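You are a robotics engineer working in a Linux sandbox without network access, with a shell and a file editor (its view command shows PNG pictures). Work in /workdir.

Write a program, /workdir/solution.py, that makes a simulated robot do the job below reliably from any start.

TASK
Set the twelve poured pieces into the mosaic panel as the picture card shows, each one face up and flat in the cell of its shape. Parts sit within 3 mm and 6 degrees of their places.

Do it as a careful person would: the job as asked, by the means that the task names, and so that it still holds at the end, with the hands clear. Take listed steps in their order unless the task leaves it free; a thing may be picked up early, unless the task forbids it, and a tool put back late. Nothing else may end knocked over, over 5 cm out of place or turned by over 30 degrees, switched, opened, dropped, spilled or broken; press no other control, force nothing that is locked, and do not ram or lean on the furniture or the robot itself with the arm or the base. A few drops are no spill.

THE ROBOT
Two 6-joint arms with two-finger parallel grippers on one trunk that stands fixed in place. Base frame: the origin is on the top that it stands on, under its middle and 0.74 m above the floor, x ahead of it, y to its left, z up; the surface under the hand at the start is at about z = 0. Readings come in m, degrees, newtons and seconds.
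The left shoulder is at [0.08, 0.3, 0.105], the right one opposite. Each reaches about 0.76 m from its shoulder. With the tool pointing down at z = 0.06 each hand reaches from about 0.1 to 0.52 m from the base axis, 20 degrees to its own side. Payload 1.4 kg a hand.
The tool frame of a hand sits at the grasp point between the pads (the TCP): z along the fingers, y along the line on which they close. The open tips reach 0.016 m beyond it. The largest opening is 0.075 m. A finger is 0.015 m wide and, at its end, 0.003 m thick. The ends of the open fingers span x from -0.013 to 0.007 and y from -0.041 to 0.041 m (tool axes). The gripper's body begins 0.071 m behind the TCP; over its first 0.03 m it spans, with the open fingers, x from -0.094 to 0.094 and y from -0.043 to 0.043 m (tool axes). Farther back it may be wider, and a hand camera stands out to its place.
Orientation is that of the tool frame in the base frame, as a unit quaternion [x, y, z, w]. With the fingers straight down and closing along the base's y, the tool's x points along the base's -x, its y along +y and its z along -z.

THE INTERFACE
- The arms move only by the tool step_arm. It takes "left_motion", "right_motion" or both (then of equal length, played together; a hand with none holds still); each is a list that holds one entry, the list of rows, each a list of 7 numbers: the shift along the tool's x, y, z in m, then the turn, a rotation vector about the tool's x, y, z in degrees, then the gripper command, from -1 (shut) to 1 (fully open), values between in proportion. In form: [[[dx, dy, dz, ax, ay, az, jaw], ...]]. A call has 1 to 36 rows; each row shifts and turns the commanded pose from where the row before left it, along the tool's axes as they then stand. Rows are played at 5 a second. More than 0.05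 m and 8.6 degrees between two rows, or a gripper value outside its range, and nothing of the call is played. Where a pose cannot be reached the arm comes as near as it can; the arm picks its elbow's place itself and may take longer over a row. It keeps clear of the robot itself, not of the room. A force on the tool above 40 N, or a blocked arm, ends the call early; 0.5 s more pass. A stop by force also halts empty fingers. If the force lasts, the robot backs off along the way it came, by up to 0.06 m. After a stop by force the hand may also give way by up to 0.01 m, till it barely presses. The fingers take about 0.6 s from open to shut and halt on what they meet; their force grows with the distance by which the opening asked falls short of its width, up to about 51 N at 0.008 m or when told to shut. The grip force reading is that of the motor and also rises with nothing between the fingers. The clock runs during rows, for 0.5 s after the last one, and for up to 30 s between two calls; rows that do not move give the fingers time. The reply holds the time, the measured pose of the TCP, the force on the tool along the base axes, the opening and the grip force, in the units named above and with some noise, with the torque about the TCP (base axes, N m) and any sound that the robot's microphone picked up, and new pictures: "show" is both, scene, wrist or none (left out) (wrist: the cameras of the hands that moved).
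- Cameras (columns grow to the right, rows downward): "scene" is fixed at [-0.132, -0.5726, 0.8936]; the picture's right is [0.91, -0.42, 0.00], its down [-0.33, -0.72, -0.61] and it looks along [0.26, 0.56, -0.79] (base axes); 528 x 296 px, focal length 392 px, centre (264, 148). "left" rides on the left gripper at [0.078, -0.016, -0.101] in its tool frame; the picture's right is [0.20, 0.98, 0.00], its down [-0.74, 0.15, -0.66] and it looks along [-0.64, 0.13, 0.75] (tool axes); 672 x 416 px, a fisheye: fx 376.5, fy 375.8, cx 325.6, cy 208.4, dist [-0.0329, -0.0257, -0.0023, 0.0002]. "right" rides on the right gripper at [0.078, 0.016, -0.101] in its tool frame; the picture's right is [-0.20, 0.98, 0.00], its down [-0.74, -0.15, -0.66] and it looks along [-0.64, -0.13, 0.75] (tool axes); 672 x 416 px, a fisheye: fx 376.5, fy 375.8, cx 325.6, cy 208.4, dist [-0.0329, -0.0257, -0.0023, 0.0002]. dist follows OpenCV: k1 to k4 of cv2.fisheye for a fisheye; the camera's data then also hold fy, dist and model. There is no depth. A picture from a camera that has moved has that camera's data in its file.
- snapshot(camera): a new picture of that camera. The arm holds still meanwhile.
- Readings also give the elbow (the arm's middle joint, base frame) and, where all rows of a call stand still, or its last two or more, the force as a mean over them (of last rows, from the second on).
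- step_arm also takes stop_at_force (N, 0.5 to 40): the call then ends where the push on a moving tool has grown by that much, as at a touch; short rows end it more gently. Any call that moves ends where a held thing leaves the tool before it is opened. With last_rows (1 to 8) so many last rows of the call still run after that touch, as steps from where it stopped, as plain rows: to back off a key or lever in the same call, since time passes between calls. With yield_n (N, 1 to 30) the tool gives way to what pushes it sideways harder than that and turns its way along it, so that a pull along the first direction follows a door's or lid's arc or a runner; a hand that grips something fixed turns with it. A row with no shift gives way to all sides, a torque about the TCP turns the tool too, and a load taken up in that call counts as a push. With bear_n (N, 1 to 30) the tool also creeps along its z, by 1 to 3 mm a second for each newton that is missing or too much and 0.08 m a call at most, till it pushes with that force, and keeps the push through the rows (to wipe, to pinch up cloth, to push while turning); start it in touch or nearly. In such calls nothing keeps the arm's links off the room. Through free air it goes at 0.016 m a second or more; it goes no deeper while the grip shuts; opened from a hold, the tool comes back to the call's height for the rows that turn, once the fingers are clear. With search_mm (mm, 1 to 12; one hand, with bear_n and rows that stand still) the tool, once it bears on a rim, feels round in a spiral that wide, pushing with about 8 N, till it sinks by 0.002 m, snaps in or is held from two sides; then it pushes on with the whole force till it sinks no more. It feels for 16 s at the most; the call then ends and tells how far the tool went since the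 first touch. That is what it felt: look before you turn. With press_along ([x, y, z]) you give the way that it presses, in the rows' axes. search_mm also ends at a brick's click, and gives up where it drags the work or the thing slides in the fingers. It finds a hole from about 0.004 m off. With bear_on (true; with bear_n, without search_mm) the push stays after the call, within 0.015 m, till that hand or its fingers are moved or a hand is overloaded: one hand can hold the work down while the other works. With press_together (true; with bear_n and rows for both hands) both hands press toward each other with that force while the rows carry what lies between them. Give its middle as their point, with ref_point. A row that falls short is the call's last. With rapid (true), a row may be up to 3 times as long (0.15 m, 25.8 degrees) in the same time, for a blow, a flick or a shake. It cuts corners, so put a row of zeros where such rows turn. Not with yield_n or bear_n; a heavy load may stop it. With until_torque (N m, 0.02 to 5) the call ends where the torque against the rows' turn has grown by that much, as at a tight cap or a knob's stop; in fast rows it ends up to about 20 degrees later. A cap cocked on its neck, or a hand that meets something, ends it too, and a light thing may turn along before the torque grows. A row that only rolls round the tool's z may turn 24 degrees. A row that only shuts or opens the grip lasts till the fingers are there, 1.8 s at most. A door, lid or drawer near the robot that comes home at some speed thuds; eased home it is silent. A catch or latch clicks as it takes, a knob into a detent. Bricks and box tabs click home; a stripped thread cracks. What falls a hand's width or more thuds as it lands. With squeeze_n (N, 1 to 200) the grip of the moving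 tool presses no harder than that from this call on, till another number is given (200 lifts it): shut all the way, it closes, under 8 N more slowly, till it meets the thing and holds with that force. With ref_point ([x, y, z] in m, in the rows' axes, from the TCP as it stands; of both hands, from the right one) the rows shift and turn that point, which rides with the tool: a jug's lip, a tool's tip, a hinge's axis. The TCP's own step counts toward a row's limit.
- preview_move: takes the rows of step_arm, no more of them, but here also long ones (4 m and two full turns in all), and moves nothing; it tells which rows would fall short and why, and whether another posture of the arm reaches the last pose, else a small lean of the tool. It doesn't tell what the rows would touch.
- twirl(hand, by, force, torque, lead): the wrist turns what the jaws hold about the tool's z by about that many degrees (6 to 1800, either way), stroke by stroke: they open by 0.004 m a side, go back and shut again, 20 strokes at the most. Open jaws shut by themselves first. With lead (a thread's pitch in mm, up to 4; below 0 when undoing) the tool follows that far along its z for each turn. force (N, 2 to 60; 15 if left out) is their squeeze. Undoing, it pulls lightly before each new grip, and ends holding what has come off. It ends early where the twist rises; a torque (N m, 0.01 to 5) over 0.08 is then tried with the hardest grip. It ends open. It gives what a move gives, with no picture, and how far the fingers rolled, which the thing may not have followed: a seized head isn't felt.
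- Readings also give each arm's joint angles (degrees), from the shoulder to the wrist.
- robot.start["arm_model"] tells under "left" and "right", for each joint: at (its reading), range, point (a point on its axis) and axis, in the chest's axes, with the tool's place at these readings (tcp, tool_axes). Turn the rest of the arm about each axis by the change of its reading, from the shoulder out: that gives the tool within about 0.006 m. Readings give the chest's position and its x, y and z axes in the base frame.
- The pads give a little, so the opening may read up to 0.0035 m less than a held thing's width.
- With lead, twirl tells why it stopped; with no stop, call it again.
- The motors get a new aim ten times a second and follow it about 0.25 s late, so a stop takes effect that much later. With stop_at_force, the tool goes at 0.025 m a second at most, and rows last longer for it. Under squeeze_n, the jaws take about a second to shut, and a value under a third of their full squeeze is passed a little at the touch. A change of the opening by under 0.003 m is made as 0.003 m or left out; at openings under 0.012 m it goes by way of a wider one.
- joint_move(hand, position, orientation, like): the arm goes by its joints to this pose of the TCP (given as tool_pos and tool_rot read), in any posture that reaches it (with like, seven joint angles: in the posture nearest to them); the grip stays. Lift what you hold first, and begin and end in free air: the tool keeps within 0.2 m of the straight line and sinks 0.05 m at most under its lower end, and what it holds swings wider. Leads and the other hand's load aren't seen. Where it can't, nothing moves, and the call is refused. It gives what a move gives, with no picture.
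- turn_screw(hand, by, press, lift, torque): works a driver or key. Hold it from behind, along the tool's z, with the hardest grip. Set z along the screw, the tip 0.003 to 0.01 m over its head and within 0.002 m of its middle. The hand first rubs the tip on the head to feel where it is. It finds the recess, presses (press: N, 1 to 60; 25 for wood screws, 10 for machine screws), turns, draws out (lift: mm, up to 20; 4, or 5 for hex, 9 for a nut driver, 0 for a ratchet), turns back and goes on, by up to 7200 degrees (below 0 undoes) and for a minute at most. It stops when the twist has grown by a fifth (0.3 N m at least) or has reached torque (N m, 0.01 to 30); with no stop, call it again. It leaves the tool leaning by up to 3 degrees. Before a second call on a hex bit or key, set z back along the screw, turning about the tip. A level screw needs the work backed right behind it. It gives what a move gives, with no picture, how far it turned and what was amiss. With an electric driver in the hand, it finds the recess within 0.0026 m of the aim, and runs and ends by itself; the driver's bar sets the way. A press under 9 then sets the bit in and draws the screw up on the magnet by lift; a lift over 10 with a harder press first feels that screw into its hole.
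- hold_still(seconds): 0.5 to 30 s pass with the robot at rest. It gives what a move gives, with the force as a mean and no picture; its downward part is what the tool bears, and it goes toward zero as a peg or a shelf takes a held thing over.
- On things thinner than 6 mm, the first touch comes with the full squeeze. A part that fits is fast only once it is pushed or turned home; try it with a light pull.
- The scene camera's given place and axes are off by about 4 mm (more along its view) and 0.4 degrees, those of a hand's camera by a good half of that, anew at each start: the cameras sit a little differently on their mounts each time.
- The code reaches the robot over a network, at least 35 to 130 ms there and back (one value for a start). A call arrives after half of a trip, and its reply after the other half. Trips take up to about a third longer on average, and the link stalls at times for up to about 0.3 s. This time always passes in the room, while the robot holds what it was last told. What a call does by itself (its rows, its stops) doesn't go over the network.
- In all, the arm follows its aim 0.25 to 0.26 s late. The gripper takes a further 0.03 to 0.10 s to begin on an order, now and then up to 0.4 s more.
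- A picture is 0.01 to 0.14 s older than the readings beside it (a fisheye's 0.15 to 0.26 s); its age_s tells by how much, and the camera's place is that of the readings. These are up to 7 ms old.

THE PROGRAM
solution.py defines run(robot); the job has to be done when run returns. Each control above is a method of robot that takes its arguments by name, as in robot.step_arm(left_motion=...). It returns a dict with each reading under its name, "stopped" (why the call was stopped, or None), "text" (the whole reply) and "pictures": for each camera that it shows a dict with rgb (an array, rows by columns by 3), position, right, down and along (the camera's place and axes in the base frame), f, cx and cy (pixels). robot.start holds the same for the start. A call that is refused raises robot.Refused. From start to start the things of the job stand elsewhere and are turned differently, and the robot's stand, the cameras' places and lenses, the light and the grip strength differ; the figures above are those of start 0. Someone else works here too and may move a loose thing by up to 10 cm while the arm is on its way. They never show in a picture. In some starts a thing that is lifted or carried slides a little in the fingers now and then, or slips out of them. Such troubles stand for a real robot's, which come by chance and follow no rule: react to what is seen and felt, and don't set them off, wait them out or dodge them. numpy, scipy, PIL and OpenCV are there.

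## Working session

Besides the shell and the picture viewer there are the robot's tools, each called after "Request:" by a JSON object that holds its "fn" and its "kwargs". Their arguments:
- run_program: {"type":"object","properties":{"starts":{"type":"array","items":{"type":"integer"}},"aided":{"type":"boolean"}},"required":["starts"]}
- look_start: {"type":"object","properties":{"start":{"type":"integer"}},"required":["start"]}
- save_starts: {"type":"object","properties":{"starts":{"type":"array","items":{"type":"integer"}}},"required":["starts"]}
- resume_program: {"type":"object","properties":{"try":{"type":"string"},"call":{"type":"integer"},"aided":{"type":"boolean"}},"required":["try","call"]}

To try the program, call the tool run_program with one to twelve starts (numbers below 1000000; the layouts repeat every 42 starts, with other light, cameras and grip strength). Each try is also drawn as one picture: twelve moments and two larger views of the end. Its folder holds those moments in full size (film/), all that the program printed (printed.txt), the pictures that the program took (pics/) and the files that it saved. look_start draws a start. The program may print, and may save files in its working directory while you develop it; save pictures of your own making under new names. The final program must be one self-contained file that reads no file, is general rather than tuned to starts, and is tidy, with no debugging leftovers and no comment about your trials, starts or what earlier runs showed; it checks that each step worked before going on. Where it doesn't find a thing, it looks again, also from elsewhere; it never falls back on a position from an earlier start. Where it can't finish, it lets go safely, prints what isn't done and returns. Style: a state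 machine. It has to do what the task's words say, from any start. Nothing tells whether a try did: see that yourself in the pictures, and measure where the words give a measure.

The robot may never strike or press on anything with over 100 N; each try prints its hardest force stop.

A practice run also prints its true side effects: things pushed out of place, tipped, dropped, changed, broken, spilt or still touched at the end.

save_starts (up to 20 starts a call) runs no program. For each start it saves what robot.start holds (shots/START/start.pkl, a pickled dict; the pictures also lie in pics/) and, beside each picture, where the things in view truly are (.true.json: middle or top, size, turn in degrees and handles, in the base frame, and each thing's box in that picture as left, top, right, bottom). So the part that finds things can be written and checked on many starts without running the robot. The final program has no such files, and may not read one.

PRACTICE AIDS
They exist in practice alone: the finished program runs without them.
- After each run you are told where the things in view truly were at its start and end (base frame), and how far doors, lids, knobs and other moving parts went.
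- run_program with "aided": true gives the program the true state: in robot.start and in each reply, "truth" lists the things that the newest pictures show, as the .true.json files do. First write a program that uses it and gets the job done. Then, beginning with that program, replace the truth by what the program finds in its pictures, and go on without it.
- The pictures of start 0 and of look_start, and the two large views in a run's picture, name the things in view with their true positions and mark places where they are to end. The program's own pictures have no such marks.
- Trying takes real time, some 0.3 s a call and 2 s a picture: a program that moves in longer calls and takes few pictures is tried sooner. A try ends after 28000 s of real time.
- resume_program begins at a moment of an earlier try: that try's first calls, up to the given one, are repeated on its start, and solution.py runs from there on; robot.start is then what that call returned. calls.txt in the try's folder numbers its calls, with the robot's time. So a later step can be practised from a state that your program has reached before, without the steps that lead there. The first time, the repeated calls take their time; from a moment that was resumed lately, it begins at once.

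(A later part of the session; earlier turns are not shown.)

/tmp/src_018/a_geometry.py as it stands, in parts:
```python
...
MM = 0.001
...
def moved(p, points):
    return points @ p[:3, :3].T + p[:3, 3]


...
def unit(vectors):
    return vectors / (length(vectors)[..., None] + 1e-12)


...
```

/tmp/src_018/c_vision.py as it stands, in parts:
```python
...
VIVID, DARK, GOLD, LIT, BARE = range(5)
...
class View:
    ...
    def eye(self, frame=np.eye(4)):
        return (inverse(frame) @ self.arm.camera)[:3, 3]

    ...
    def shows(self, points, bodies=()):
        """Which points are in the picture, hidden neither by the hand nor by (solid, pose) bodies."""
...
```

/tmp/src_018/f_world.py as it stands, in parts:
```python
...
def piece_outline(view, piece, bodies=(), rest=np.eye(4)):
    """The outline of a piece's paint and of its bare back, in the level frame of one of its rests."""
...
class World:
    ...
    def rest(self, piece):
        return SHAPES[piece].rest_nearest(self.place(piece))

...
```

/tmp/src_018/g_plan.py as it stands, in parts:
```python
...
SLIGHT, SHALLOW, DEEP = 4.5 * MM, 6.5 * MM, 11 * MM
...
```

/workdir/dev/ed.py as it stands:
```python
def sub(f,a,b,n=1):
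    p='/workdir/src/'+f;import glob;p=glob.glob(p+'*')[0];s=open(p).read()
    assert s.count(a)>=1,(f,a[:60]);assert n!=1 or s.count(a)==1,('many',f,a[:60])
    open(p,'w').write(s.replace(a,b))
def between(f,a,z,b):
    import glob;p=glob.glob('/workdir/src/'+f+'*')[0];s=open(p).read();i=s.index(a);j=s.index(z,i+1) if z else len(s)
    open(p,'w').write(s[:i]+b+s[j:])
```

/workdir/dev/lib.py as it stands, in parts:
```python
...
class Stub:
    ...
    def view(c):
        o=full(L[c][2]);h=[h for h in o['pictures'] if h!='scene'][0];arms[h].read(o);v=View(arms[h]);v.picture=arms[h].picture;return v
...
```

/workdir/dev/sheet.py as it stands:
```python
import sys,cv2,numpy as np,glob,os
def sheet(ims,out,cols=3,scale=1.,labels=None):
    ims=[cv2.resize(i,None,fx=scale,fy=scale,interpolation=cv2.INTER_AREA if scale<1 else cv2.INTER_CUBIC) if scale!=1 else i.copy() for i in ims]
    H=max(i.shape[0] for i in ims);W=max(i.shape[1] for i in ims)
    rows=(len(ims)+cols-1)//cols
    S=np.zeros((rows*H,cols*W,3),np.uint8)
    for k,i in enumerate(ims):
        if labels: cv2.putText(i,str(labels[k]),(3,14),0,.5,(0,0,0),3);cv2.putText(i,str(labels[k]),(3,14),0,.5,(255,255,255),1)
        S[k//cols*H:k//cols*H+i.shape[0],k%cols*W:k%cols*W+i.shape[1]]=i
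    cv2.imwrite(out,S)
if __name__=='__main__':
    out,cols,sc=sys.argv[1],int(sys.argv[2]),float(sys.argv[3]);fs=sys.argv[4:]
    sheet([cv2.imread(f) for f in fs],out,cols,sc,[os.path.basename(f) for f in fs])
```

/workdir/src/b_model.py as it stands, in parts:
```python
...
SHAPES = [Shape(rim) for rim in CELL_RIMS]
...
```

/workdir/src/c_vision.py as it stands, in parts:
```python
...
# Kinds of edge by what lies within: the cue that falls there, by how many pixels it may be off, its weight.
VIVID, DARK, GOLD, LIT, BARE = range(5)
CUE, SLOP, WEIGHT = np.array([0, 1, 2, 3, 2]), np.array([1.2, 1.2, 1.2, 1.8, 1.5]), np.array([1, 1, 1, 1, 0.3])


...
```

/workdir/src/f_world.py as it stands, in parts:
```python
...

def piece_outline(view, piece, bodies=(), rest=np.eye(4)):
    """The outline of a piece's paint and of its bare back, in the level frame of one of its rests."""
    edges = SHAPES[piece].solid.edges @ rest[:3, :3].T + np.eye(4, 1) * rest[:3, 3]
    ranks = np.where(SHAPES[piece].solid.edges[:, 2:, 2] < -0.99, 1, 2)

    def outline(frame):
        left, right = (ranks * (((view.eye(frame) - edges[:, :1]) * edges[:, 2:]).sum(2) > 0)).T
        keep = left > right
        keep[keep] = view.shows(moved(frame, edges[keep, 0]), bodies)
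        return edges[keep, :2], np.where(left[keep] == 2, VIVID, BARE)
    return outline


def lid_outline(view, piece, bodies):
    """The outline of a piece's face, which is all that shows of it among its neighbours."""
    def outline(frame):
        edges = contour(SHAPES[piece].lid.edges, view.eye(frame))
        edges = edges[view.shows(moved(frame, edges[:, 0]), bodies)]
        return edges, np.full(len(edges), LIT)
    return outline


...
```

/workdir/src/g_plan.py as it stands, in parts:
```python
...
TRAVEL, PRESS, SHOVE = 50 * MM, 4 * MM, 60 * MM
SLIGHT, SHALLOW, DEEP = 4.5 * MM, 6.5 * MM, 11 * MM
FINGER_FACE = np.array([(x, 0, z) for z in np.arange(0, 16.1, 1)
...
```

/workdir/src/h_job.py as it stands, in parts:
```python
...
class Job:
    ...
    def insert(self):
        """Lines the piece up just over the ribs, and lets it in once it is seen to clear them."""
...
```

```bash
cd /workdir; cat src/h_job.py
```

```text
# ---------------------------------------------------------------- the job

HOME = np.array([0, -5, 100, 85, 90, 0]) * DEG
PARKED = np.array([-35, -5, 100, 85, 90, 0]) * DEG
# Postures in which the camera looks straight down from high up, past either side of the hand.
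OUTLOOKS = np.array([(bearing, -5, 100, 85, 130, -90) for bearing in (-30, 10, 40)]
                    + [(bearing, -5, 100, 85, 50, 90) for bearing in (35, -5, -45)]) * DEG
TRIES, SEARCHES, CHECKS, CHOICES, MISHAPS = 12, 5, 4, 160, 40


class Job:
    """The state machine: each state does one step, checks it and returns the next state."""

    def __init__(self, robot):
        self.robot = robot
        self.arms = {side: Arm(robot, hand) for hand, side in SIDES.items()}
        self.arm = self.arms[1]
        self.world = World()
        self.belief = self.world.belief
        self.planner = Planner(self.world)
        self.newest_views = {side: View(arm) for side, arm in self.arms.items()}
        self.uncalibrated = dict(self.newest_views)
        self.round_trip = [(side, joints) for side in (-1, 1) for joints in OUTLOOKS]
        self.survey_views = []
        self.plan = self.piece = None
        self.counts, self.tries, self.searches = (collections.Counter() for _ in range(3))

    def run(self):
        state = self.begin
        while state:
            say(state.__name__, self.piece)  #D
            self.counts[state] += 1
            try:
                state = state()
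            except (Interrupted, self.robot.Refused) as reason:
                say("  interrupted:", reason)  #D
                state = self.after_mishap(state)
        undone = sorted(PIECES - self.world.confirmed)
        print(f"Not done: pieces {undone} are not seen flat in their cells." if undone else "All twelve pieces are set.")

    def after_mishap(self, state):
        if self.counts[self.recover] < MISHAPS:
            return self.recover
        return None if state == self.give_up else self.give_up

    # ------------------------------------------------------------ moves

    def steer(self, tool, **pace):
        self.arm.head_for(self.belief.joints(self.arm.side, tool), **pace)

    def aimed_tool(self):
        return self.belief.tool(self.arm.side, self.arm.goal)

    def height(self, tool):
        """How high the lowest point of the fingers and their load is at a pose of the tool."""
        load = self.world.load
        points = moved(load.in_hand, SHAPES[load.piece].solid.corners) if load else FINGER_FACE
        return moved(tool, points)[:, 2].min()

    def above(self, tool, height=None):
        """A pose raised to a height, or else so that it passes over all pieces."""
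        return raised(tool, (self.world.ceiling() + 20 * MM if height is None else height) - self.height(tool))

    def lift_to(self, tool):
        """Goes slowly straight up or down to a pose, or as near as the joints allow."""
        self.arm.head_for(within_range(self.belief.joints(self.arm.side, tool)), stride=0.015)

    def rise(self):
        if self.above(self.aimed_tool())[2, 3] > self.aimed_tool()[2, 3] + 8 * MM:
            self.lift_to(self.above(self.aimed_tool()))

    def travel(self, joints):
        self.rise()
        gap = self.arm.opening if self.world.load else self.arm.gap
        for posture in self.planner.route(self.arm.side, self.arm.goal, within_range(joints), gap):
            roomy = self.planner.clearance(self.arm.side, posture, gap) > 0.03
            self.arm.head_for(within_range(posture), stride=0.045 if roomy else 0.015)

    def travel_above(self, tool):
        self.travel(self.belief.joints(self.arm.side, self.above(tool)))

    def look(self):
        self.arm.play()
        self.belief.arm_at(self.arm.side, self.arm.joints)
        view = self.newest_views[self.arm.side] = View(self.arm)
        return view

    def park(self):
        if np.abs(self.arm.joints - PARKED).max() > 3 * DEG:
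            self.travel(PARKED)
            self.arm.play(look=False)

    def use(self, side):
        if side != self.arm.side:
            self.park()
            self.arm = self.arms[side]

    def look_from(self, side, joints, gap=0):
        self.use(side)
        self.rise()
        self.arm.gap = gap
        self.travel(joints)
        return self.look()

    def outlooks(self, places):
        """(side, posture) pairs for looking about, first those that show most round some places."""
        points = np.concatenate([moved(levelled(place), at_height(PATCH[::4, ::4].reshape(-1, 2) * 2, 0)) for place in places])
        aside = (self.counts[self.search] + self.counts[self.check]) % 3 * 13 * DEG
        postures = [(side, joints - np.eye(6)[0] * np.sign(joints[0]) * aside) for side in self.arms for joints in OUTLOOKS]

        def worth(outlook):
            side, joints = outlook
            shown = self.newest_views[side].shows(moved(inverse(tool_at(side, joints)), points))
            return shown.mean() + 0.1 * (side == self.arm.side)
        return sorted(postures, key=worth, reverse=True)

    def close_looks(self, place):
        """(side, posture, gap) for looking at a place from close by, from up to three directions."""
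        options, chosen = [], []
        for side, yaw, lean in itertools.product(self.arms, YAWS[::2], np.array([0, 15, 30, 40]) * DEG):
            tool = lying(*place[:2, 3], yaw) @ pose(DOWN @ about_y(-lean)) @ shift(x=0.01, z=-0.095 / np.cos(lean))
            options.append((self.planner.rate(side, tool, OPEN) + (side != self.arm.side) + 4 * lean, side, yaw, tool))
        for cost, side, yaw, tool in sorted(options, key=lambda option: option[0]):
            if cost < np.inf and all(np.cos(yaw - other) < 0.7 for other, _ in chosen):
                chosen.append((yaw, (side, self.belief.joints(side, tool), OPEN)))
        return [stance for _, stance in chosen[:3]]

    def is_holding(self):
        return self.arm.opening > 0.02

    def let_go(self, gap):
        self.arm.gap = gap
        self.arm.wait(4)
        self.world.load = None

    def feasible(self, plan):
        """Asks the robot whether it would follow a plan, with some play round both ends."""
        self.use(plan.side)
        self.rise()
        goal = self.world.place(PANEL) @ SHAPES[plan.piece].seat if plan.spot is None else plan.spot
        postures = [self.arm.goal]
        for tool in (self.world.place(plan.piece) @ plan.grasp.tool, goal @ plan.grasp.tool):
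            hover = within_range(self.belief.joints(plan.side, self.above(tool)))
            way = self.planner.route(plan.side, postures[-1], hover, plan.grasp.gap)
            postures += way[::-1][::len(way) // 11 + 1][::-1]
            out = at_height(unit(tool[:2, 3] - arm_base(plan.side)[:2]), 0) * 7 * MM
            plays = (shift(*-out) @ self.above(tool), shift(*-out) @ tool, shift(*out / 2) @ raised(tool, -3 * MM))
            postures += [self.belief.joints(plan.side, play) for play in plays] + [hover]
        self.arm.gap = plan.grasp.gap
        return self.arm.can_follow(postures[1:])

    def best_plan(self):
        """Pieces that lie askew or stand come first; slower ways are weighed only where the quick ones are poor."""
        def weighed(plans):
            return [plan._replace(cost=plan.cost + 2 * (plan.side != self.arm.side)
                                  + 3 * planner.failures(plan.piece, type(plan.grasp))) for plan in plans]

        world, planner = self.world, self.planner
        for group in (world.askew | {piece for piece in world.loose() if world.rest(piece) > FACE_DOWN}, world.loose()):
            pieces = [piece for piece in sorted(group) if self.tries[piece] < TRIES]
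            plans = cheapest(plan for piece in pieces for plan in planner.rubs(piece))
            plans = plans or cheapest(plan for piece in pieces for plan in weighed(planner.transfers(piece)))
            for ways, poor in ((planner.relocations, 7), (planner.drags, 19)):
                for piece in pieces if not plans or plans[0].cost > poor else []:
                    plans = cheapest(plans + weighed(ways(piece)))
                    if plans and plans[0].cost < poor + 7:
                        break
            if plans:
                return plans[0]
        return None

    # ------------------------------------------------------------ states

    def begin(self):
        for arm in self.arms.values():
            arm.jump(HOME)
        return self.survey

    def survey(self):
        """Calibrates both cameras and maps the table."""
        while self.round_trip:
            side, joints = self.round_trip.pop(0)
            if side in self.uncalibrated and calibrate([self.uncalibrated[side], self.look_from(side, joints, OPEN)]):
                del self.uncalibrated[side]
            self.survey_views.append(self.look_from(side, joints))
        views, self.survey_views = self.survey_views, None
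        self.world.take_in(views)
        self.world.find_obstacles(views)
        say("  missing", self.world.missing(), "bottles", len(self.world.bottles))  #D
        return self.choose

    def search(self):
        """Looks for what is missing: closely where a piece went astray or, later, round there; then from above."""
        world = self.world
        for piece in sorted(world.fallen):
            turn_no = self.searches[piece]
            place = levelled(world.place(piece)) @ lying(0, 0, turn_no * 90 * DEG) @ shift(x=0.09 * (turn_no > 0))
            views = []
            for stance in self.close_looks(place):
                if piece in world.fallen:
                    views.append(self.look_from(*stance))
                    world.take_in(views[-1:])
            if piece in world.fallen and views and PANEL not in world.missing():
                world.find_fallen(views, piece, place[:2, 3])
        if any(self.searches[thing] % 2 == 0 for thing in world.missing()):
            for stance in self.outlooks([world.place(thing) for thing in world.missing()]):
                if world.missing():
                    world.take_in([self.look_from(*stance)])
        self.searches.update(world.missing())
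        return self.choose

    def choose(self):
        """Picks the next piece and the way to move it."""
        world = self.world
        if self.counts[self.choose] > CHOICES:
            return self.finish
        self.searches = collections.Counter({thing: self.searches[thing] for thing in world.missing()})
        least_sought = min(self.searches.values(), default=SEARCHES)
        if least_sought == 0:
            return self.search
        self.plan = None if PANEL in world.missing() else self.best_plan()
        if self.plan is None:
            return self.search if least_sought < SEARCHES else self.finish if PANEL in world.missing() else self.check
        self.piece = self.plan.piece
        note("world", self.world)  #D
        say("  plan", self.piece, self.plan.side, type(self.plan.grasp).__name__, "cost %.1f" % self.plan.cost, None if self.plan.spot is None else self.plan.spot[:2, 3])  #D
        self.planner.bar(self.plan)
        return self.reach if self.feasible(self.plan) else self.choose

    def reach(self):
        """Hovers over the piece and makes sure of its place."""
        self.tries[self.piece] += 1
        expected = self.world.place(self.piece)
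        self.travel_above(expected @ self.plan.grasp.tool)
        view = self.look()
        self.belief.loosen(self.piece, 2 * MM)
        if self.piece not in self.world.take_in([view]):
            return self.miss_piece()
        if self.piece in self.world.seated or apart(expected, self.world.place(self.piece), 0.018, 10 * DEG):
            return self.choose
        return self.slide if isinstance(self.plan.grasp, Touch) else self.grip

    def miss_piece(self):
        self.world.lose(self.piece, self.world.place(self.piece))
        return self.choose

    def sight_piece(self):
        self.belief.loosen(self.piece, 0.5 * MM)
        return self.world.track(self.look(), self.piece)

    def grip(self):
        """Lowers the fingers round the piece, shuts them and lifts it."""
        world, grasp = self.world, self.plan.grasp
        self.steer(raised(world.place(self.piece) @ grasp.tool, 8 * MM), stride=0.02)
        for _ in range(5):
            self.steer(world.place(self.piece) @ grasp.tool, rows=2)
            if not self.sight_piece():
                return self.choose
            error = step_between(world.place(self.piece) @ grasp.tool, world.tool(self.arm))
            sunk = self.height(world.place(self.piece) @ grasp.tool) - self.height(world.tool(self.arm))
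            say("  error", error / UNITS, "sunk %.1f" % (sunk / MM))  #D
            if abs(error[0]) < 1.8 * MM and abs(error[1]) < 4 * MM and -0.8 * MM < sunk < 1.2 * MM:
                break
            if sunk < -3 * MM:
                self.steer(raised(world.place(self.piece) @ grasp.tool, 8 * MM), rows=2)
        if sunk < -3 * MM or length(error[:2]) > 7 * MM:
            return self.choose
        origin = world.place(self.piece)
        seen = inverse(world.tool(self.arm)) @ origin
        world.forget(self.piece)
        world.load = Load(self.piece, shift(y=inverse(grasp.tool)[1, 3] - seen[1, 3]) @ seen, origin)
        self.arm.gap = 0
        self.arm.wait(3)
        self.rise()
        view = self.look()
        if not self.is_holding():
            return self.recover
        if not world.load.measure(view) and self.plan.spot is None:
            return self.put_back
        say("  held", step_between(inverse(grasp.tool), world.load.in_hand) / UNITS)  #D
        return self.carry if self.plan.spot is None else self.lay_down

    def over_cell(self, height):
        """The tool's pose that holds the piece level over its cell, its underside at a height."""
        return raised(self.world.place(PANEL) @ SHAPES[self.piece].seat, height - FLOOR) @ inverse(self.world.load.in_hand)

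    def sight_cell(self):
        """Looks at the held piece and the panel; gives the state to go to if something is amiss."""
        world = self.world
        view = self.look()
        if not self.is_holding():
            return self.recover
        if not world.load.follow(view):
            return self.put_back
        self.belief.loosen(PANEL, 0.3 * MM)
        if not world.track(view, PANEL) and not (world.find_panel([view]) and world.track(view, PANEL)):
            world.forget(PANEL)
            return self.put_back
        slid = step_between(inverse(self.plan.grasp.tool), world.load.in_hand)
        if length(slid[3:5]) > 12 * DEG or slid[2] > 5 * MM or slack(self.belief.joints(self.arm.side, self.over_cell(FLOOR))) < 0:
            return self.put_back
        return None

    def held_place(self):
        return inverse(self.world.place(PANEL)) @ self.world.tool(self.arm) @ self.world.load.in_hand

    def carry(self):
        """Brings the piece over its cell."""
        for _ in range(3):
            self.travel_above(self.over_cell(FLOOR))
            amiss = self.sight_cell()
            if amiss or SHAPES[self.piece].misfit(self.held_place())[0] < 0.015:
                return amiss or self.insert
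        return self.put_back

    def insert(self):
        """Lines the piece up just over the ribs, and lets it in once it is seen to clear them."""
        shape = SHAPES[self.piece]
        for attempt in range(16):
            tips = moved(self.over_cell(0), FINGER_FACE)[:, 2].min()
            low = max(RIB_TOP + 1.5 * MM, FLOOR + THICKNESS + 1.5 * MM - tips)
            off = shape.misfit(self.held_place())[0] > 3.5 * MM or attempt == 0
            self.steer(self.over_cell(FLOOR + THICKNESS + 5 * MM if off else low), rows=2, stride=6 * MM)
            amiss = self.sight_cell()
            if amiss:
                return amiss
            sideways, height = shape.misfit(self.held_place())
            say("  near", step_between(shape.seat, self.held_place()) / UNITS, "%.1f %.1f" % (sideways / MM, height / MM))  #D
            if sideways < (0.6 + 0.05 * attempt) * MM and height < low - FLOOR + 3 * MM:
                place = raised(self.held_place(), -4 * MM)
                self.let_go(self.arm.opening + 6.5 * MM)
                self.rise()
                self.world.put(self.piece, self.world.place(PANEL) @ place)
                return self.inspect
        return self.put_back

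    def slide(self):
        """Presses the shut fingertips on the piece and slides it to its spot, circling if that is its cell."""
        world, touch = self.world, self.plan.grasp
        self.steer(raised(world.place(self.piece) @ touch.tool, 8 * MM), stride=0.02)
        if not self.sight_piece():
            return self.choose
        place = world.place(self.piece)
        way = shift(*(self.plan.spot - place)[:2, 3])
        self.steer(raised(place @ touch.tool, -PRESS), rows=4)
        self.steer(raised(way @ place @ touch.tool, -PRESS), stride=6 * MM, rows=4)
        if world.near_seat(self.piece):
            for k in range(14):
                circling = shift(*about_z(k * np.pi / 3)[:2, 0] * 3 * MM * (k < 13))
                self.steer(raised(circling @ way @ place @ touch.tool, -PRESS - k * 0.25 * MM))
            self.belief.loosen(PANEL, 2 * MM)
        world.put(self.piece, way @ place, 0.008)
        self.arm.play(look=False, free=False)
        self.rise()
        return self.inspect

    def inspect(self):
        """Sees how the piece lies that was just let go."""
        view = self.look()
        self.belief.loosen(PANEL, 0.5 * MM)
        seen = self.world.take_in([view])
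        self.world.confirmed.clear()
        if self.piece in self.world.askew: say("  askew", step_between(SHAPES[self.piece].seat, self.world.offsets[self.piece]) / UNITS, self.piece in seen)  #D
        return self.choose if self.piece in seen else self.miss_piece()

    def put_back(self):
        """Gives up the way that was planned for the held piece, and finds it a place on the table."""
        load = self.world.load
        load.setbacks += 1
        if load.setbacks == 1 and self.world.lies_on_table(self.piece, load.origin):
            plans = [self.plan._replace(spot=load.origin)]
        else:
            plans = self.planner.lay_downs(self.piece, [self.plan], self.world.tool(self.arm))
        if not plans or load.setbacks > 4:
            return self.set_down
        self.plan = plans[0]
        return self.lay_down

    def lay_down(self):
        """Lays the held piece on the table."""
        world, tool = self.world, self.plan.spot @ self.plan.grasp.tool
        self.travel_above(tool)
        view = self.look()
        if not self.is_holding():
            return self.recover
        world.load.follow(view)
        world.take_in([view])
        if not self.planner.is_vacant(self.piece, self.plan.spot):
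            return self.put_back
        self.steer(self.above(tool, 6 * MM), stride=0.015)
        self.arm.play(look=False)
        self.steer(self.above(tool, -1 * MM), rows=3)
        world.put(self.piece, tool @ world.load.in_hand, 0.004)
        self.let_go(self.plan.grasp.gap)
        self.rise()
        return self.inspect

    def set_down(self):
        """Lowers the held piece onto whatever is under it, and lets go."""
        tool = self.aimed_tool()
        place = tool @ self.world.load.in_hand
        self.lift_to(self.above(tool, self.world.heights(moved(place, SHAPES[self.piece].solid.corners)).max()))
        self.let_go(self.plan.grasp.gap)
        self.world.lose(self.piece, place)
        self.rise()
        self.arm.play(look=False, free=False)
        return self.choose

    def recover(self):
        """After a mishap: rises clear, takes stock of what is held, and goes on from there."""
        world, arm = self.world, self.arm
        arm.rows, arm.goal = [], arm.joints
        self.belief.arm_at(arm.side, arm.joints)
        if world.load and not self.is_holding():
            back = (world.tool(self.newest_views[arm.side]) - world.tool(arm))[:2, 3]
            world.lose(self.piece, shift(*unit(back) * min(0.06, length(back))) @ world.tool(arm) @ world.load.in_hand)
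            say("  lost", self.piece, world.place(self.piece)[:3, 3])  #D
            world.load = None
        with contextlib.suppress(Interrupted):
            self.lift_to(self.above(self.aimed_tool(), max(self.height(self.aimed_tool()), world.ceiling()) + 20 * MM))
            arm.play(look=False, free=False)
        with contextlib.suppress(self.robot.Refused):
            arm.jump(arm.joints)
        if self.survey_views is not None:
            return self.survey
        if world.load:
            return self.put_back
        arm.gap = OPEN if world.fallen else arm.gap
        world.take_in([self.look()])
        return self.choose

    def check(self):
        """Looks at the whole panel once more; a piece that doesn't show seated is sought anew."""
        world = self.world
        for stance in self.outlooks([world.place(PANEL)])[:4]:
            if world.seated <= world.confirmed:
                break
            view = self.look_from(*stance)
            if PANEL in world.take_in([view]):
                for piece in world.seated - world.confirmed:
                    world.confirm(view, piece)
        doubtful = world.located() - world.confirmed
        if not doubtful or self.counts[self.check] >= CHECKS:
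            return self.finish
        for piece in doubtful:
            world.lose(piece, world.place(piece))
            self.planner.barred.pop(piece, None)
        return self.choose

    def give_up(self):
        """Lets go of what is held and gets clear."""
        self.arm.rows, self.arm.goal = [], self.arm.joints
        if self.world.load:
            self.set_down()
        self.finish()

    def finish(self):
        self.park()


def run(robot):
    Job(robot).run()
```

```bash
cd /workdir; cat /tmp/t6.py; cat dev/build.py; cat dev/ed.py; cat dev/release.py
```

```text
exec(open('/workdir/dev/lib.py').read())
data=[d for d in pickle.load(open('/tmp/rel.pkl','rb')) if not d['slid']]
CUE=np.r_[CUE,3,0];SLOP=np.r_[SLOP,1.8,1.8];WEIGHT=np.r_[WEIGHT,.5,.5]
def variant(graze,kind):
    def po(view,piece,bodies=(),rest=np.eye(4)):
        E=SHAPES[piece].solid.edges
        edges=E@rest[:3,:3].T+np.eye(4,1)*rest[:3,3]
        ranks=np.where(E[:,2:,2]<-.99,1,2)
        shoulder=(np.abs(E[:,3,2])<.01)&(E[:,2,2]>.5)
        def outline(frame):
            facing=(unit(view.eye(frame)-edges[:,:1])*edges[:,2:]).sum(2)
            left,right=(ranks*(facing>0)).T
            sheen=shoulder&(left==2)&(facing[:,1]>0)&(facing[:,1]<graze)
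            keep=(left>right)|sheen
            keep[keep]=view.shows(moved(frame,edges[keep,0]),bodies)
            return edges[keep,:2],np.where(sheen[keep],kind,np.where(left[keep]==2,VIVID,BARE))
        return outline
    return po
V={'old':variant(0,5),'L.2':variant(.2,5),'L.3':variant(.3,5),'L.4':variant(.4,5),'V.3':variant(.3,6),'L1':variant(1,5)}
rigs={};E={k:[] for k in V};S={k:[] for k in V};dice=np.random.default_rng(1)
for d in data:
    if d['run'] not in rigs: rigs={d['run']:rig(d['run'])}
    L,N,view=rigs[d['run']];v=view(d['call']);k=d['piece']
    true=shift(*d['err']*MM)@d['pose']
    starts=[shift(y=true[1,3]-d['pre'][1,3])@d['pre']]+[nudged(true,dice.normal(size=6)*[1.5,1.5,1,.7,.7,2]*UNITS) for _ in range(2)]
    for name,po in V.items():
        fs=[best_fit(v,po(v,k),s,doubt_of(2,1.5,1.2,6)) for s in starts]
        E[name].append([(true-f.pose)[:3,3]/MM for f in fs]);S[name].append([f.support for f in fs])
for name in V:
    e=np.array(E[name]);s=np.array(S[name]);n=length(e-np.median(e,(0,1)))
    print(name,np.median(e,(0,1)),e.std((0,1)),'>2.5:',(n>2.5).sum(0),'>3.5',(n>3.5).sum(0),'support',np.percentile(s,[1,5,50]),[(data[i]['run'][2:],data[i]['call'],data[i]['piece'],round(float(n[i].max()),1)) for i in np.where(n.max(1)>3)[0]])
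import sys,glob,re
mode=sys.argv[1]
s=''.join(open(f).read() for f in sorted(glob.glob('/workdir/src/[a-z]_*.py')))
if mode=='final':
    s=''.join(l for l in s.splitlines(True) if not l.rstrip().endswith('#D'))
else:
    for f in sys.argv[2:]: s+='\n\n'+open(f).read()
    s+=open('/workdir/dev/rec.py').read()
compile(s,'solution.py','exec');open('/workdir/solution.py','w').write(s);print(len(s.splitlines()),'lines')
def sub(f,a,b,n=1):
    p='/workdir/src/'+f;import glob;p=glob.glob(p+'*')[0];s=open(p).read()
    assert s.count(a)>=1,(f,a[:60]);assert n!=1 or s.count(a)==1,('many',f,a[:60])
    open(p,'w').write(s.replace(a,b))
def between(f,a,z,b):
    import glob;p=glob.glob('/workdir/src/'+f+'*')[0];s=open(p).read();i=s.index(a);j=s.index(z,i+1) if z else len(s)
    open(p,'w').write(s[:i]+b+s[j:])
"""true minus estimated pose at the last look before each release, in the tool's frame"""
from lib import *
import re
def releases(runs):
  for run in runs:
    run=os.path.basename(run);L,N=load(run);S=said(run);piece=None;held=None
    for i,l in enumerate(S):
        w=l.split()
        if w[1]=='grip': piece=int(w[2]);g0=int(w[0])
        if w[1]=='near' and S[i+1].split()[1]=='inspect':
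            c=int(w[0]);est=np.array(re.findall(r'-?\d+\.\d*',l),float)[:6]
            tp=truth_poses(L[c][2].get('truth',[]))
            if piece not in tp or 12 not in tp: continue
            after=[truth_poses(L[k][2].get('truth',[])) for k in range(len(L)-1,c,-1)]
            fin=[a for a in after if piece in a][0]
            t=[t for t in L[c][2]['truth'] if 'piece' in t['name'] and list(truth_poses([t]))[0]==piece][0]
            d=step_between(fin[piece],tp[piece])/UNITS;d[2]=t['centre'][2]*1000-22
            h=[h for h in L[c][2]['pictures']][0]
            fits=[n for n in N if n[1]=='fit' and n[4]=='held' and g0<=n[2]<=c]
            R=fits[-1][5][:3,:3]
            yield dict(run=run,c=c,piece=piece,hand=h,opening=L[c][2][h+'_opening'],err=R@(d-est)[:3],yaw=(d-est)[5],true=d,est=est,fits=fits,grip=g0,L=L,N=N,ok=not any('askew' in x and x.split()[0]==str(c+1) for x in S))
if __name__=='__main__':
    R=list(releases(sys.argv[1:]))
    E=np.array([r['err'] for r in R]);P=np.array([r['piece'] for r in R]);H=np.array([r['hand']=='left' for r in R])
    print('all',len(E),np.median(E,0),E.std(0),'left',np.median(E[H],0),'right',np.median(E[~H],0))
    for p in range(12): print(p,(P==p).sum(),np.median(E[P==p],0),E[P==p].std(0))
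    for run in sorted({r['run'] for r in R}):
        for h in SIDES:
            e=np.array([r['err'] for r in R if r['run']==run and r['hand']==h])
            if len(e)>2: print(run,h,len(e),np.median(e,0))
    print('askew after:',[(r['run'],r['c'],r['piece'],r['err'].round(1)) for r in R if not r['ok']])
```

```bash
cd /workdir/dev && cat > /tmp/p1.py <<'EOF'
import sys; sys.path.insert(0,'/workdir/dev')
from ed import *
sub('c_','''VIVID, DARK, GOLD, LIT, BARE = range(5)
CUE, SLOP, WEIGHT = np.array([0, 1, 2, 3, 2]), np.array([1.2, 1.2, 1.2, 1.8, 1.5]), np.array([1, 1, 1, 1, 0.3])
''','''VIVID, DARK, GOLD, LIT, BARE, SHEEN = range(6)
CUE = np.array([0, 1, 2, 3, 2, 0])
SLOP = np.array([1.2, 1.2, 1.2, 1.8, 1.5, 1.8])
WEIGHT = np.array([1, 1, 1, 1, 0.3, 0.5])
''')
between('f_','def piece_outline','def lid_outline','''def piece_outline(view, piece, bodies=(), rest=np.eye(4)):
    """The outline of a piece's paint and of its bare back, in the level frame of one of its rests.

    A side that is seen at a grazing angle mirrors the table, so its upper edge counts as well.
    """
    own = SHAPES[piece].solid.edges
    edges = own @ rest[:3, :3].T + np.eye(4, 1) * rest[:3, 3]
    ranks = np.where(own[:, 2:, 2] < -0.99, 1, 2)
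    upper = (own[:, 2, 2] > 0.5) & (np.abs(own[:, 3, 2]) < 0.01)

    def outline(frame):
        facing = (unit(view.eye(frame) - edges[:, :1]) * edges[:, 2:]).sum(2)
        left, right = (ranks * (facing > 0)).T
        sheen = upper & (facing > 0).all(1) & (facing[:, 1] < 0.3)
        keep = (left > right) | sheen
        keep[keep] = view.shows(moved(frame, edges[keep, 0]), bodies)
        return edges[keep, :2], np.where(sheen, SHEEN, np.where(left == 2, VIVID, BARE))[keep]
    return outline


''')
sub('g_','SLIGHT, SHALLOW, DEEP = 4.5 * MM, 6.5 * MM, 11 * MM','SLIGHT, SHALLOW, DEEP = 5 * MM, 7 * MM, 11.5 * MM')
EOF
python /tmp/p1.py; cat fallset.py; cat /tmp/s1.py; cat lib.py
```

```text
"""offline test of find_fallen on all recorded close looks"""
from lib import *
import lib
def cases(run):
    L,N,view=rig(run);S=said(run);seen=set()
    for l in S:
        p=l.split()
        if p[1]!='search': continue
        c0=int(p[0]);cs=[]
        for c in range(c0+1,min(c0+7,len(L))):
            o=L[c][2];h=[h for h in o.get('pictures',{}) if h!='scene']
            if not h: continue
            t=rd(o,h[0])
            if o[h[0]+'_opening']<0.07 or not 0.07<t[2,3]<0.12: break
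            at=(t[:3,3]-t[:3,2]*t[2,3]/t[2,2])[:2]
            if cs and length(at-cs[0][1])>0.045 or len(cs)==3: break
            cs.append((c,at))
        if len(cs)<2: continue
        ks=[n[4][1] for n in N if n[1]=='fit' and n[0]==cs[-1][0] and isinstance(n[4],tuple) and n[4][0]=='askew']
        if not ks: continue
        k=ks[-1];tr=true_of(L,cs[-1][0],k);key=(k,tuple(np.round(tr[1],2)))
        if key in seen: continue
        seen.add(key)
        w=world_from(N,c0);mid=np.mean([a for _,a in cs],0)
        w.lose(k,lying(*mid,0));views=[view(c) for c,_ in cs]
        for v in views:
            w.belief.arm_at(v.side,v.joints)
            w.track(v,PANEL);w.track(v,CARD);w.fallen.discard(k);w.find_pieces([v]);w.lose(k,lying(*mid,0));[w.track(v,th) for th in w.loose()]
        yield [c for c,_ in cs],k,w,views,tr,mid
if __name__=='__main__':
  lib.say=lambda *a:G.append(a)
  for run in sys.argv[1:]:
    for cs,k,w,views,tr,mid in cases(run):
        G=[];t=time.process_time();w.find_fallen(views,k,mid)
        s='%s %s p%d true %s t%.0f d%.0f: '%(run,cs,k,np.array(tr[1])*1000,tr[3],length(mid-tr[1][:2])*1000)
        if k in w.located():
            pl=w.place(k);c=moved(pl,SHAPES[k].solid.corners);c=moved(pl,(SHAPES[k].solid.corners.min(0)+SHAPES[k].solid.corners.max(0))/2)
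            s+='%s err %s tilt %.0f'%('askew' if k in w.askew else 'loose',((c-tr[1])*1000).round(),tilt_of(pl)/DEG)
        else: s+='NOT FOUND'
        print(s,' '.join('%s/r%d/%s'%(g[0][8:],g[1],max(g[3])) for g in G),'%.1fs'%(time.process_time()-t),flush=True)
import sys; sys.path.insert(0,'/workdir/dev')
from lib import *
import lib
for run in sys.argv[1:]:
    t=time.process_time()
    L,N,views=survey_views(run);T=alltruth(L[:25]);w=World();lib.NOTES.clear()
    rec=[];ol=lib.likeness
    def lk(view,piece,frame,bodies=()):
        r=ol(view,piece,frame,bodies);rec.append((view,piece,frame,r));return r
    lib.likeness=lk
    w.take_in(views);lib.likeness=ol
    good=[];bad=[]
    for v,k,f,r in rec:
        if k in T:
            d=step_between(T[k],w.tool(v)@f)
            (good if length(d[:2])<0.02 and abs(d[5])<12*DEG else bad).append(r)
    err={k:step_between(T[k],w.place(k)) for k in w.loose() if k in T}
    spots=[(n[2][1],step_between(T[n[2][1]],w.tool(n[1])@n[3].pose)) for n in lib.NOTES if n[0]=='fit' and isinstance(n[2],tuple) and n[2][0]=='spot' and n[2][1] in T]
    false=[k for k,d in spots if length(d[:2])>0.025 or abs(d[5])>15*DEG]
    print(run,'missing',w.missing(),'good pct',np.percentile(good,[0,5,25,50]),'bad',np.percentile(bad,[50,95,100]),'spots',len(spots),'false',false,'maxerr %.1f'%(max(length(e[:2]) for e in err.values())*1000),'cpu %.0f'%(time.process_time()-t),flush=True)
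import glob,pickle,json,sys,time,os
sys.path.insert(0,'/workdir/dev')
NOTES=[]
def note(*a): NOTES.append(a)
def say(*a): print(*a)
for _f in sorted(glob.glob('/workdir/src/[a-z]_*.py')): exec(compile(open(_f).read(),_f,'exec'))
from sheet import sheet
np.set_printoptions(precision=2,suppress=True,linewidth=170)
UNITS=np.array([MM]*3+[DEG]*3)
def rd(o,h): return pose(Rotation.from_quat(o[h+'_tool_rot']).as_matrix(),o[h+'_tool_pos'])
def campose(p):
    u,_,v=np.linalg.svd(np.array([p['right'],p['down'],p['along']]).T);return pose(u@v,p['position'])
def logpics(run):
    return [(i,h,p,o) for i,(n,kw,o) in enumerate(pickle.load(open('/workdir/runs/'+run+'/log.pkl','rb'))) for h,p in o.get('pictures',{}).items() if h!='scene']
def shot(s): return pickle.load(open(f'/workdir/shots/{s}/start.pkl','rb'))
SZ=[(46, 48), (56, 56), (60, 40), (53, 56), (51, 58), (52, 55), (59, 52), (49, 56), (38, 45), (54, 48), (57, 55), (57, 41)]
def truth_poses(tr):
    out={}
    for t in tr:
        if 'piece' in t['name']:
            k=int(np.argmin(np.abs(np.array(SZ)-1000*np.array(t['size'][:2])).sum(1)));c=SHAPES[k].outline.corners
            out[k]=lying(*t['centre'][:2],t['yaw']*DEG,t['foot_top_z'][0])@shift(*-(c.min(0)+c.max(0))/2)
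        elif 'panel' in t['name']: out[12]=lying(*t['centre'][:2],t['yaw']*DEG)
        elif 'card' in t['name']: out['card']=lying(*t['centre'][:2],t['yaw']*DEG)
    return out
def canvas(p,s=2,g=1): return cv2.resize((255*(p['rgb'][...,::-1]/255.)**g).astype(np.uint8),None,fx=s,fy=s,interpolation=cv2.INTER_CUBIC)
def dots(im,uv,col=(0,0,255),s=2,r=1):
    for q in uv:
        if abs(q).max()<3000: cv2.circle(im,tuple(((q+.5)*s-.5).round().astype(int).tolist()),r,col,-1)
def drawfit(im,v,f,s=2,r=1,col=(0,255,0)):
    if f.count>=12:
        uv=v.pixels(moved(f.pose,f.points));dots(im,uv[f.agrees],col,s,r);dots(im,uv[~f.agrees],(0,0,255),s,r)
class Stub:
    def __init__(s,start): s.start=start
def load(run):
    d=sorted(glob.glob('/workdir/runs/'+run+'*'))[0];L,N=pickle.load(open(d+'/log.pkl','rb'))
    files={h:sorted(glob.glob(d+f'/pics/*_{h}.png')) for h in ('left','right','scene')};cnt={h:0 for h in files}
    for n,kw,o in L:
        for h,p in o.get('pictures',{}).items():
            p['file']=files[h][cnt[h]];cnt[h]+=1
    return L,N
def full(o):
    o=dict(o);o['pictures']={h:dict(p,rgb=cv2.imread(p['file'])[...,::-1]) for h,p in o.get('pictures',{}).items()};return o
def alltruth(L):
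    out={}
    for n,kw,o in L[::-1]: out.update(truth_poses(o.get('truth',[])))
    return out
def rig(run):
    L,N=load(run);arms={h:Arm(Stub(full(L[0][2])),h) for h in SIDES}
    for n in N:
        if n[1]=='camera': arms[n[2]].camera=n[3]
    def view(c):
        o=full(L[c][2]);h=[h for h in o['pictures'] if h!='scene'][0];arms[h].read(o);v=View(arms[h]);v.picture=arms[h].picture;return v
    return L,N,view
def crop(im,uv,s,r=90):
    c=(uv*s).astype(int);r=int(r*s);im=np.pad(im,((r,r),(r,r),(0,0)));return im[c[1]:c[1]+2*r,c[0]:c[0]+2*r].copy()
def said(run): return [l for l in open(sorted(glob.glob('/workdir/runs/'+run+'*'))[0]+'/said.txt').read().split('\n') if l and l[0].isdigit()]
def carries(run,N):
    """[(piece,[(call,pose)...])]"""
    S=said(run);starts=[(int(l.split()[0]),int(l.split()[2])) for l in S if l.split()[1]=='grip'];out={}
    for n in N:
        if n[1]=='fit' and n[4]=='held': out.setdefault(max(s for s in starts if s[0]<n[0]),[]).append((n[2],n[5]))
    return [(k[1],v) for k,v in out.items()]
def survey_views(run):
    L,N,view=rig(run);end=[n[0] for n in N if n[1]=='obstacles'][0]
    return L,N,[view(c) for c in range(3,end+1) if L[c][2].get('pictures') and min(L[c][2][h+'_opening'] for h in L[c][2]['pictures'])<0.01]
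def world_from(N,c):
    n=[n for n in N if n[1]=='world' and n[0]<=c][-1];w=World();b=w.belief
    b.mean,b.covariance,b.last,b.known,w.seated=n[2].copy(),n[3].astype(float),dict(n[4]),set(n[5]),set(n[6])
    for k in w.seated: w.offsets[k]=SHAPES[k].seat
    if len(n)>8: w.askew=set(n[7]);w.offsets.update(n[8])
    o=[n for n in N if n[1]=='obstacles'][0];w.bottles=o[3];w.free_room=cv2.distanceTransform(1-o[4],cv2.DIST_L2,3)*np.float32(GRID);return w
def true_of(L,c,k):
    for i in sorted(range(len(L)),key=lambda i:abs(i-c-.1)):
        for t in L[i][2].get('truth',[]):
            if 'piece' in t['name'] and list(truth_poses([t]))[0]==k: return i,t['centre'],t['yaw'],t['tilt']
def drawsolid(im,v,k,fr,s,col=(0,255,0)):
    e=SHAPES[k].solid.edges;ok=((v.eye(fr)-e[:,0])*e[:,2]).sum(1)>0;dots(im,v.pixels(moved(fr,e[ok,0])),col,s,1)
```

```bash
cd /workdir && python dev/build.py dev && cd dev && (timeout 500 python fallset.py 016_start10 016_start11 016_start13 017_start10 017_start11 017_start16 > /tmp/fs_new.txt 2>&1 & timeout 500 python /tmp/s1.py 018_start22 018_start23 018_start24 018_start25 018_start26 018_start27 018_start28 018_start30 018_start32 018_start37 018_start39 018_start7 > /tmp/s1_new.txt 2>&1; wait); cat /tmp/fs_new.txt /tmp/s1_new.txt
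```

```text
2266 lines
016_start10 [39, 40, 41] p5 true [176. -93.   8.] t180 d93: loose err [-9. -0.  0.] tilt 180 0.28/r1/0.98 0.03/r4/0.0 0.03/r6/0.0 4.4s
016_start10 [56, 57, 58] p1 true [459. 255.   8.] t0 d77: loose err [-10.   8.   0.] tilt 0 0.23/r0/1.0 0.07/r4/0.55 0.06/r6/0.31 4.2s
016_start11 [38, 39, 40] p6 true [444. 215.  21.] t27 d17: askew err [12. -6.  0.] tilt 28 0.82/r0/1.0 0.16/r0/0.5 0.14/r2/0.08 4.7s
016_start11 [50, 51, 52] p6 true [450. 220.  19.] t23 d19: askew err [12. -7.  1.] tilt 24 0.86/r0/0.99 0.41/r0/0.96 0.29/r0/0.0 4.7s
016_start11 [81, 83, 85] p5 true [467.  82.   8.] t180 d90: loose err [ 10. -12.   0.] tilt 180 0.38/r1/0.97 0.03/r2/0.0 0.02/r3/0.0 4.6s
016_start11 [104, 105, 106] p4 true [ 329. -190.    8.] t180 d131: loose err [-3. -4.  0.] tilt 180 0.12/r1/0.95 0.09/r7/0.0 0.08/r6/0.0 5.8s
016_start11 [133, 134] p1 true [574. 406.   8.] t180 d64: loose err [ 13. -14.   0.] tilt 180 0.40/r1/0.82 0.04/r3/0.0 0.03/r5/0.0 3.3s
016_start11 [237, 238, 239] p10 true [450. 436.  38.] t4 d37: NOT FOUND 0.63/r4/0.65 0.60/r5/0.61 0.59/r0/0.55 5.3s
016_start11 [323, 324, 326] p5 true [443.  79.   8.] t180 d22: loose err [  6. -10.   0.] tilt 180 0.51/r1/0.98 -0.12/r5/0.1 -0.12/r4/0.0 4.1s
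016_start13 [37, 38, 40] p0 true [ 457. -179.   17.] t27 d33: askew err [18. -2.  1.] tilt 27 0.78/r0/1.0 0.55/r2/0.56 0.13/r5/0.24 3.7s
016_start13 [59, 60, 61] p4 true [ 277. -135.   16.] t19 d12: askew err [18. -1.  1.] tilt 20 1.19/r0/0.98 0.97/r0/0.98 0.57/r3/0.83 5.5s
016_start13 [100, 101, 102] p6 true [318.  78.  38.] t0 d15: askew err [18. -1.  1.] tilt 0 1.15/r0/1.0 0.24/r4/0.0 0.20/r5/0.36 4.6s
017_start10 [35, 36, 37] p5 true [ 257. -180.    8.] t180 d128: loose err [-10.   2.   0.] tilt 180 0.16/r1/0.94 0.03/r5/0.0 0.02/r6/0.0 4.3s
017_start10 [135, 136] p1 true [197. 103.  14.] t17 d17: askew err [-10.   1.  -0.] tilt 19 0.53/r0/1.0 0.26/r6/0.68 0.10/r1/0.34 3.5s
017_start11 [35, 36, 37] p6 true [447. 213.  19.] t26 d18: askew err [12. -5.  1.] tilt 23 0.81/r0/0.8 0.40/r5/0.96 0.18/r0/0.98 4.4s
017_start11 [48, 49, 50] p6 true [466. 197.  18.] t31 d34: askew err [ 12. -14.   1.] tilt 11 0.36/r0/0.71 0.15/r2/0.54 0.09/r1/0.44 3.8s
017_start11 [78, 79, 80] p5 true [ 376. -228.   16.] t23 d73: loose err [-6. -9. -8.] tilt 0 0.64/r0/0.84 0.39/r0/0.96 0.31/r3/0.62 4.0s
017_start11 [101, 102, 103] p2 true [349. 115.  38.] t0 d10: askew err [ 7. -8.  1.] tilt 1 0.92/r0/0.99 0.51/r2/0.52 0.45/r0/0.63 3.9s
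017_start16 [44, 45, 46] p2 true [249.   0.  17.] t90 d200: askew err [163. 240.  15.] tilt 166 0.16/r1/0.77 0.06/r2/0.4 0.06/r3/0.32 3.6s
017_start16 [87, 88, 89] p0 true [262. 274.  27.] t14 d7: askew err [-1.  5. -2.] tilt 13 0.99/r0/0.98 0.44/r0/0.83 0.41/r0/0.54 3.1s
017_start16 [128, 130, 131] p5 true [ 354. -172.   25.] t90 d109: loose err [6. 3. 0.] tilt 90 0.60/r6/1.0 0.36/r2/0.72 0.33/r0/0.48 3.4s
018_start22 missing set() good pct [0.34 0.75 0.83 0.86] bad [0.56 0.84 0.89] spots 38 false [] maxerr 12.8 cpu 7
018_start23 missing set() good pct [0.71 0.76 0.83 0.88] bad [0.53 0.85 0.88] spots 45 false [] maxerr 10.9 cpu 8
018_start24 missing set() good pct [0.66 0.73 0.82 0.85] bad [0.54 0.84 0.89] spots 35 false [] maxerr 19.9 cpu 9
018_start25 missing set() good pct [0.76 0.8  0.84 0.88] bad [0.56 0.83 0.9 ] spots 44 false [] maxerr 12.7 cpu 10
018_start26 missing set() good pct [0.23 0.74 0.84 0.86] bad [0.56 0.81 0.92] spots 38 false [5] maxerr 18.0 cpu 9
018_start27 missing set() good pct [0.73 0.77 0.84 0.87] bad [0.55 0.84 0.88] spots 38 false [] maxerr 12.4 cpu 7
018_start28 missing set() good pct [0.15 0.61 0.83 0.87] bad [0.64 0.88 0.93] spots 39 false [5, 10, 0, 1, 10] maxerr 25.3 cpu 9
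018_start30 missing set() good pct [0.29 0.71 0.8  0.85] bad [0.51 0.86 0.9 ] spots 41 false [2] maxerr 10.3 cpu 7
018_start32 missing set() good pct [0.32 0.77 0.84 0.87] bad [0.55 0.81 0.88] spots 43 false [2] maxerr 14.9 cpu 8
018_start37 missing set() good pct [0.74 0.78 0.82 0.88] bad [0.48 0.81 0.9 ] spots 33 false [2] maxerr 5.9 cpu 6
018_start39 missing set() good pct [0.5  0.8  0.84 0.88] bad [0.56 0.86 0.87] spots 47 false [11] maxerr 19.9 cpu 7
018_start7 missing {1} good pct [0.67 0.76 0.84 0.87] bad [0.51 0.84 0.89] spots 35 false [2] maxerr 9.7 cpu 7
```

```bash
cd /workdir/dev && sed -i "s#glob.glob('/workdir/src/\[a-z\]_\*.py')#glob.glob(os.environ.get('SRC','/workdir/src')+'/[a-z]_*.py')#" lib.py && ls /tmp/src_018 && export SRC=/tmp/src_018 && (timeout 500 python fallset.py 016_start10 016_start11 016_start13 017_start10 017_start11 017_start16 > /tmp/fs_old.txt 2>&1 & timeout 500 python /tmp/s1.py 018_start22 018_start23 018_start24 018_start25 018_start26 018_start27 018_start28 018_start30 018_start32 018_start37 018_start39 018_start7 > /tmp/s1_old.txt 2>&1; wait); cat /tmp/fs_old.txt /tmp/s1_old.txt
```

```text
a_geometry.py
b_model.py
c_vision.py
d_arm.py
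e_belief.py
e_spot.py
f_world.py
g_plan.py
h_job.py
016_start10 [39, 40, 41] p5 true [176. -93.   8.] t180 d93: loose err [-8.  1.  0.] tilt 180 0.27/r1/0.96 0.03/r3/0.0 0.03/r4/0.0 4.2s
016_start10 [56, 57, 58] p1 true [459. 255.   8.] t0 d77: loose err [-7.  8.  0.] tilt 0 0.27/r0/0.94 0.08/r5/0.46 0.07/r4/0.38 3.8s
016_start11 [38, 39, 40] p6 true [444. 215.  21.] t27 d17: askew err [10. -8.  0.] tilt 27 0.84/r0/0.97 0.44/r0/0.99 0.26/r0/0.76 4.6s
016_start11 [50, 51, 52] p6 true [450. 220.  19.] t23 d19: askew err [11. -9.  0.] tilt 25 0.89/r0/1.0 0.45/r0/0.96 0.28/r4/0.71 3.9s
016_start11 [81, 83, 85] p5 true [467.  82.   8.] t180 d90: loose err [ 10. -12.   0.] tilt 180 0.34/r1/0.98 0.03/r4/0.0 0.02/r2/0.0 3.7s
016_start11 [104, 105, 106] p4 true [ 329. -190.    8.] t180 d131: loose err [ 4. -8.  0.] tilt 180 0.12/r1/0.87 0.11/r3/0.0 0.10/r7/0.0 4.5s
016_start11 [133, 134] p1 true [574. 406.   8.] t180 d64: loose err [ 13. -12.   0.] tilt 180 0.40/r1/0.82 0.05/r5/0.0 0.04/r3/0.0 2.8s
016_start11 [237, 238, 239] p10 true [450. 436.  38.] t4 d37: NOT FOUND 0.62/r4/0.57 0.61/r5/0.47 0.55/r4/0.48 3.9s
016_start11 [323, 324, 326] p5 true [443.  79.   8.] t180 d22: loose err [ 6. -9.  0.] tilt 180 0.51/r1/0.97 -0.10/r2/0.0 -0.10/r4/0.03 4.3s
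016_start13 [37, 38, 40] p0 true [ 457. -179.   17.] t27 d33: askew err [19. -1. -0.] tilt 27 0.76/r0/1.0 0.50/r2/0.63 0.08/r5/0.28 3.8s
016_start13 [59, 60, 61] p4 true [ 277. -135.   16.] t19 d12: askew err [18. -2. -1.] tilt 20 1.20/r0/0.99 0.91/r0/0.98 0.66/r0/0.72 4.5s
016_start13 [100, 101, 102] p6 true [318.  78.  38.] t0 d15: askew err [18.  0. -0.] tilt 0 1.14/r0/1.0 0.20/r5/0.37 0.20/r4/0.38 3.9s
017_start10 [35, 36, 37] p5 true [ 257. -180.    8.] t180 d128: loose err [-9. -0.  0.] tilt 180 0.16/r1/0.96 0.04/r5/0.0 0.03/r2/0.0 3.9s
017_start10 [135, 136] p1 true [197. 103.  14.] t17 d17: askew err [-10.   1.  -1.] tilt 15 0.52/r0/1.0 0.24/r6/0.66 0.10/r1/0.34 3.3s
017_start11 [35, 36, 37] p6 true [447. 213.  19.] t26 d18: askew err [11. -8. -1.] tilt 25 0.84/r0/0.99 0.15/r6/0.0 0.11/r2/0.09 3.7s
017_start11 [48, 49, 50] p6 true [466. 197.  18.] t31 d34: askew err [10. -9. -0.] tilt 31 0.36/r0/1.0 0.05/r1/0.43 0.03/r6/0.18 3.9s
017_start11 [78, 79, 80] p5 true [ 376. -228.   16.] t23 d73: askew err [ -4. -10.   0.] tilt 22 0.71/r0/1.0 0.46/r0/1.0 0.30/r3/0.51 4.4s
017_start11 [101, 102, 103] p2 true [349. 115.  38.] t0 d10: askew err [ 7. -7. -0.] tilt 1 0.97/r0/0.99 0.53/r0/0.99 0.49/r2/0.53 3.0s
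017_start16 [44, 45, 46] p2 true [249.   0.  17.] t90 d200: askew err [162. 250.  15.] tilt 166 0.16/r1/0.79 0.06/r2/0.44 0.06/r3/0.31 3.0s
017_start16 [87, 88, 89] p0 true [262. 274.  27.] t14 d7: askew err [-1.  5. -2.] tilt 14 0.98/r0/1.0 0.35/r2/0.69 0.35/r0/0.63 3.0s
017_start16 [128, 130, 131] p5 true [ 354. -172.   25.] t90 d109: loose err [6. 2. 0.] tilt 90 0.62/r6/1.0 0.36/r2/0.72 0.34/r0/0.46 3.3s
018_start22 missing set() good pct [0.36 0.75 0.83 0.87] bad [0.57 0.84 0.89] spots 39 false [11] maxerr 17.8 cpu 7
018_start23 missing set() good pct [0.72 0.76 0.84 0.88] bad [0.52 0.85 0.88] spots 43 false [5] maxerr 13.3 cpu 8
018_start24 missing set() good pct [0.68 0.76 0.81 0.86] bad [0.54 0.84 0.89] spots 35 false [0] maxerr 22.7 cpu 7
018_start25 missing set() good pct [0.74 0.8  0.84 0.88] bad [0.56 0.86 0.91] spots 44 false [] maxerr 17.2 cpu 7
018_start26 missing set() good pct [0.23 0.77 0.83 0.86] bad [0.57 0.87 0.92] spots 37 false [11] maxerr 21.8 cpu 6
018_start27 missing set() good pct [0.71 0.76 0.84 0.87] bad [0.55 0.86 0.89] spots 37 false [] maxerr 19.4 cpu 7
018_start28 missing set() good pct [0.16 0.6  0.84 0.87] bad [0.65 0.88 0.93] spots 37 false [5, 10, 0, 2, 1, 10] maxerr 26.9 cpu 7
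018_start30 missing set() good pct [0.28 0.71 0.8  0.85] bad [0.52 0.86 0.9 ] spots 40 false [] maxerr 13.6 cpu 6
018_start32 missing set() good pct [0.32 0.76 0.84 0.87] bad [0.55 0.87 0.92] spots 38 false [2] maxerr 18.0 cpu 6
018_start37 missing set() good pct [0.73 0.79 0.82 0.88] bad [0.5  0.82 0.9 ] spots 31 false [2] maxerr 11.0 cpu 6
018_start39 missing set() good pct [0.5  0.8  0.84 0.88] bad [0.58 0.87 0.92] spots 47 false [11] maxerr 22.5 cpu 7
018_start7 missing {1} good pct [0.65 0.71 0.83 0.86] bad [0.51 0.85 0.89] spots 35 false [2] maxerr 16.6 cpu 7
```

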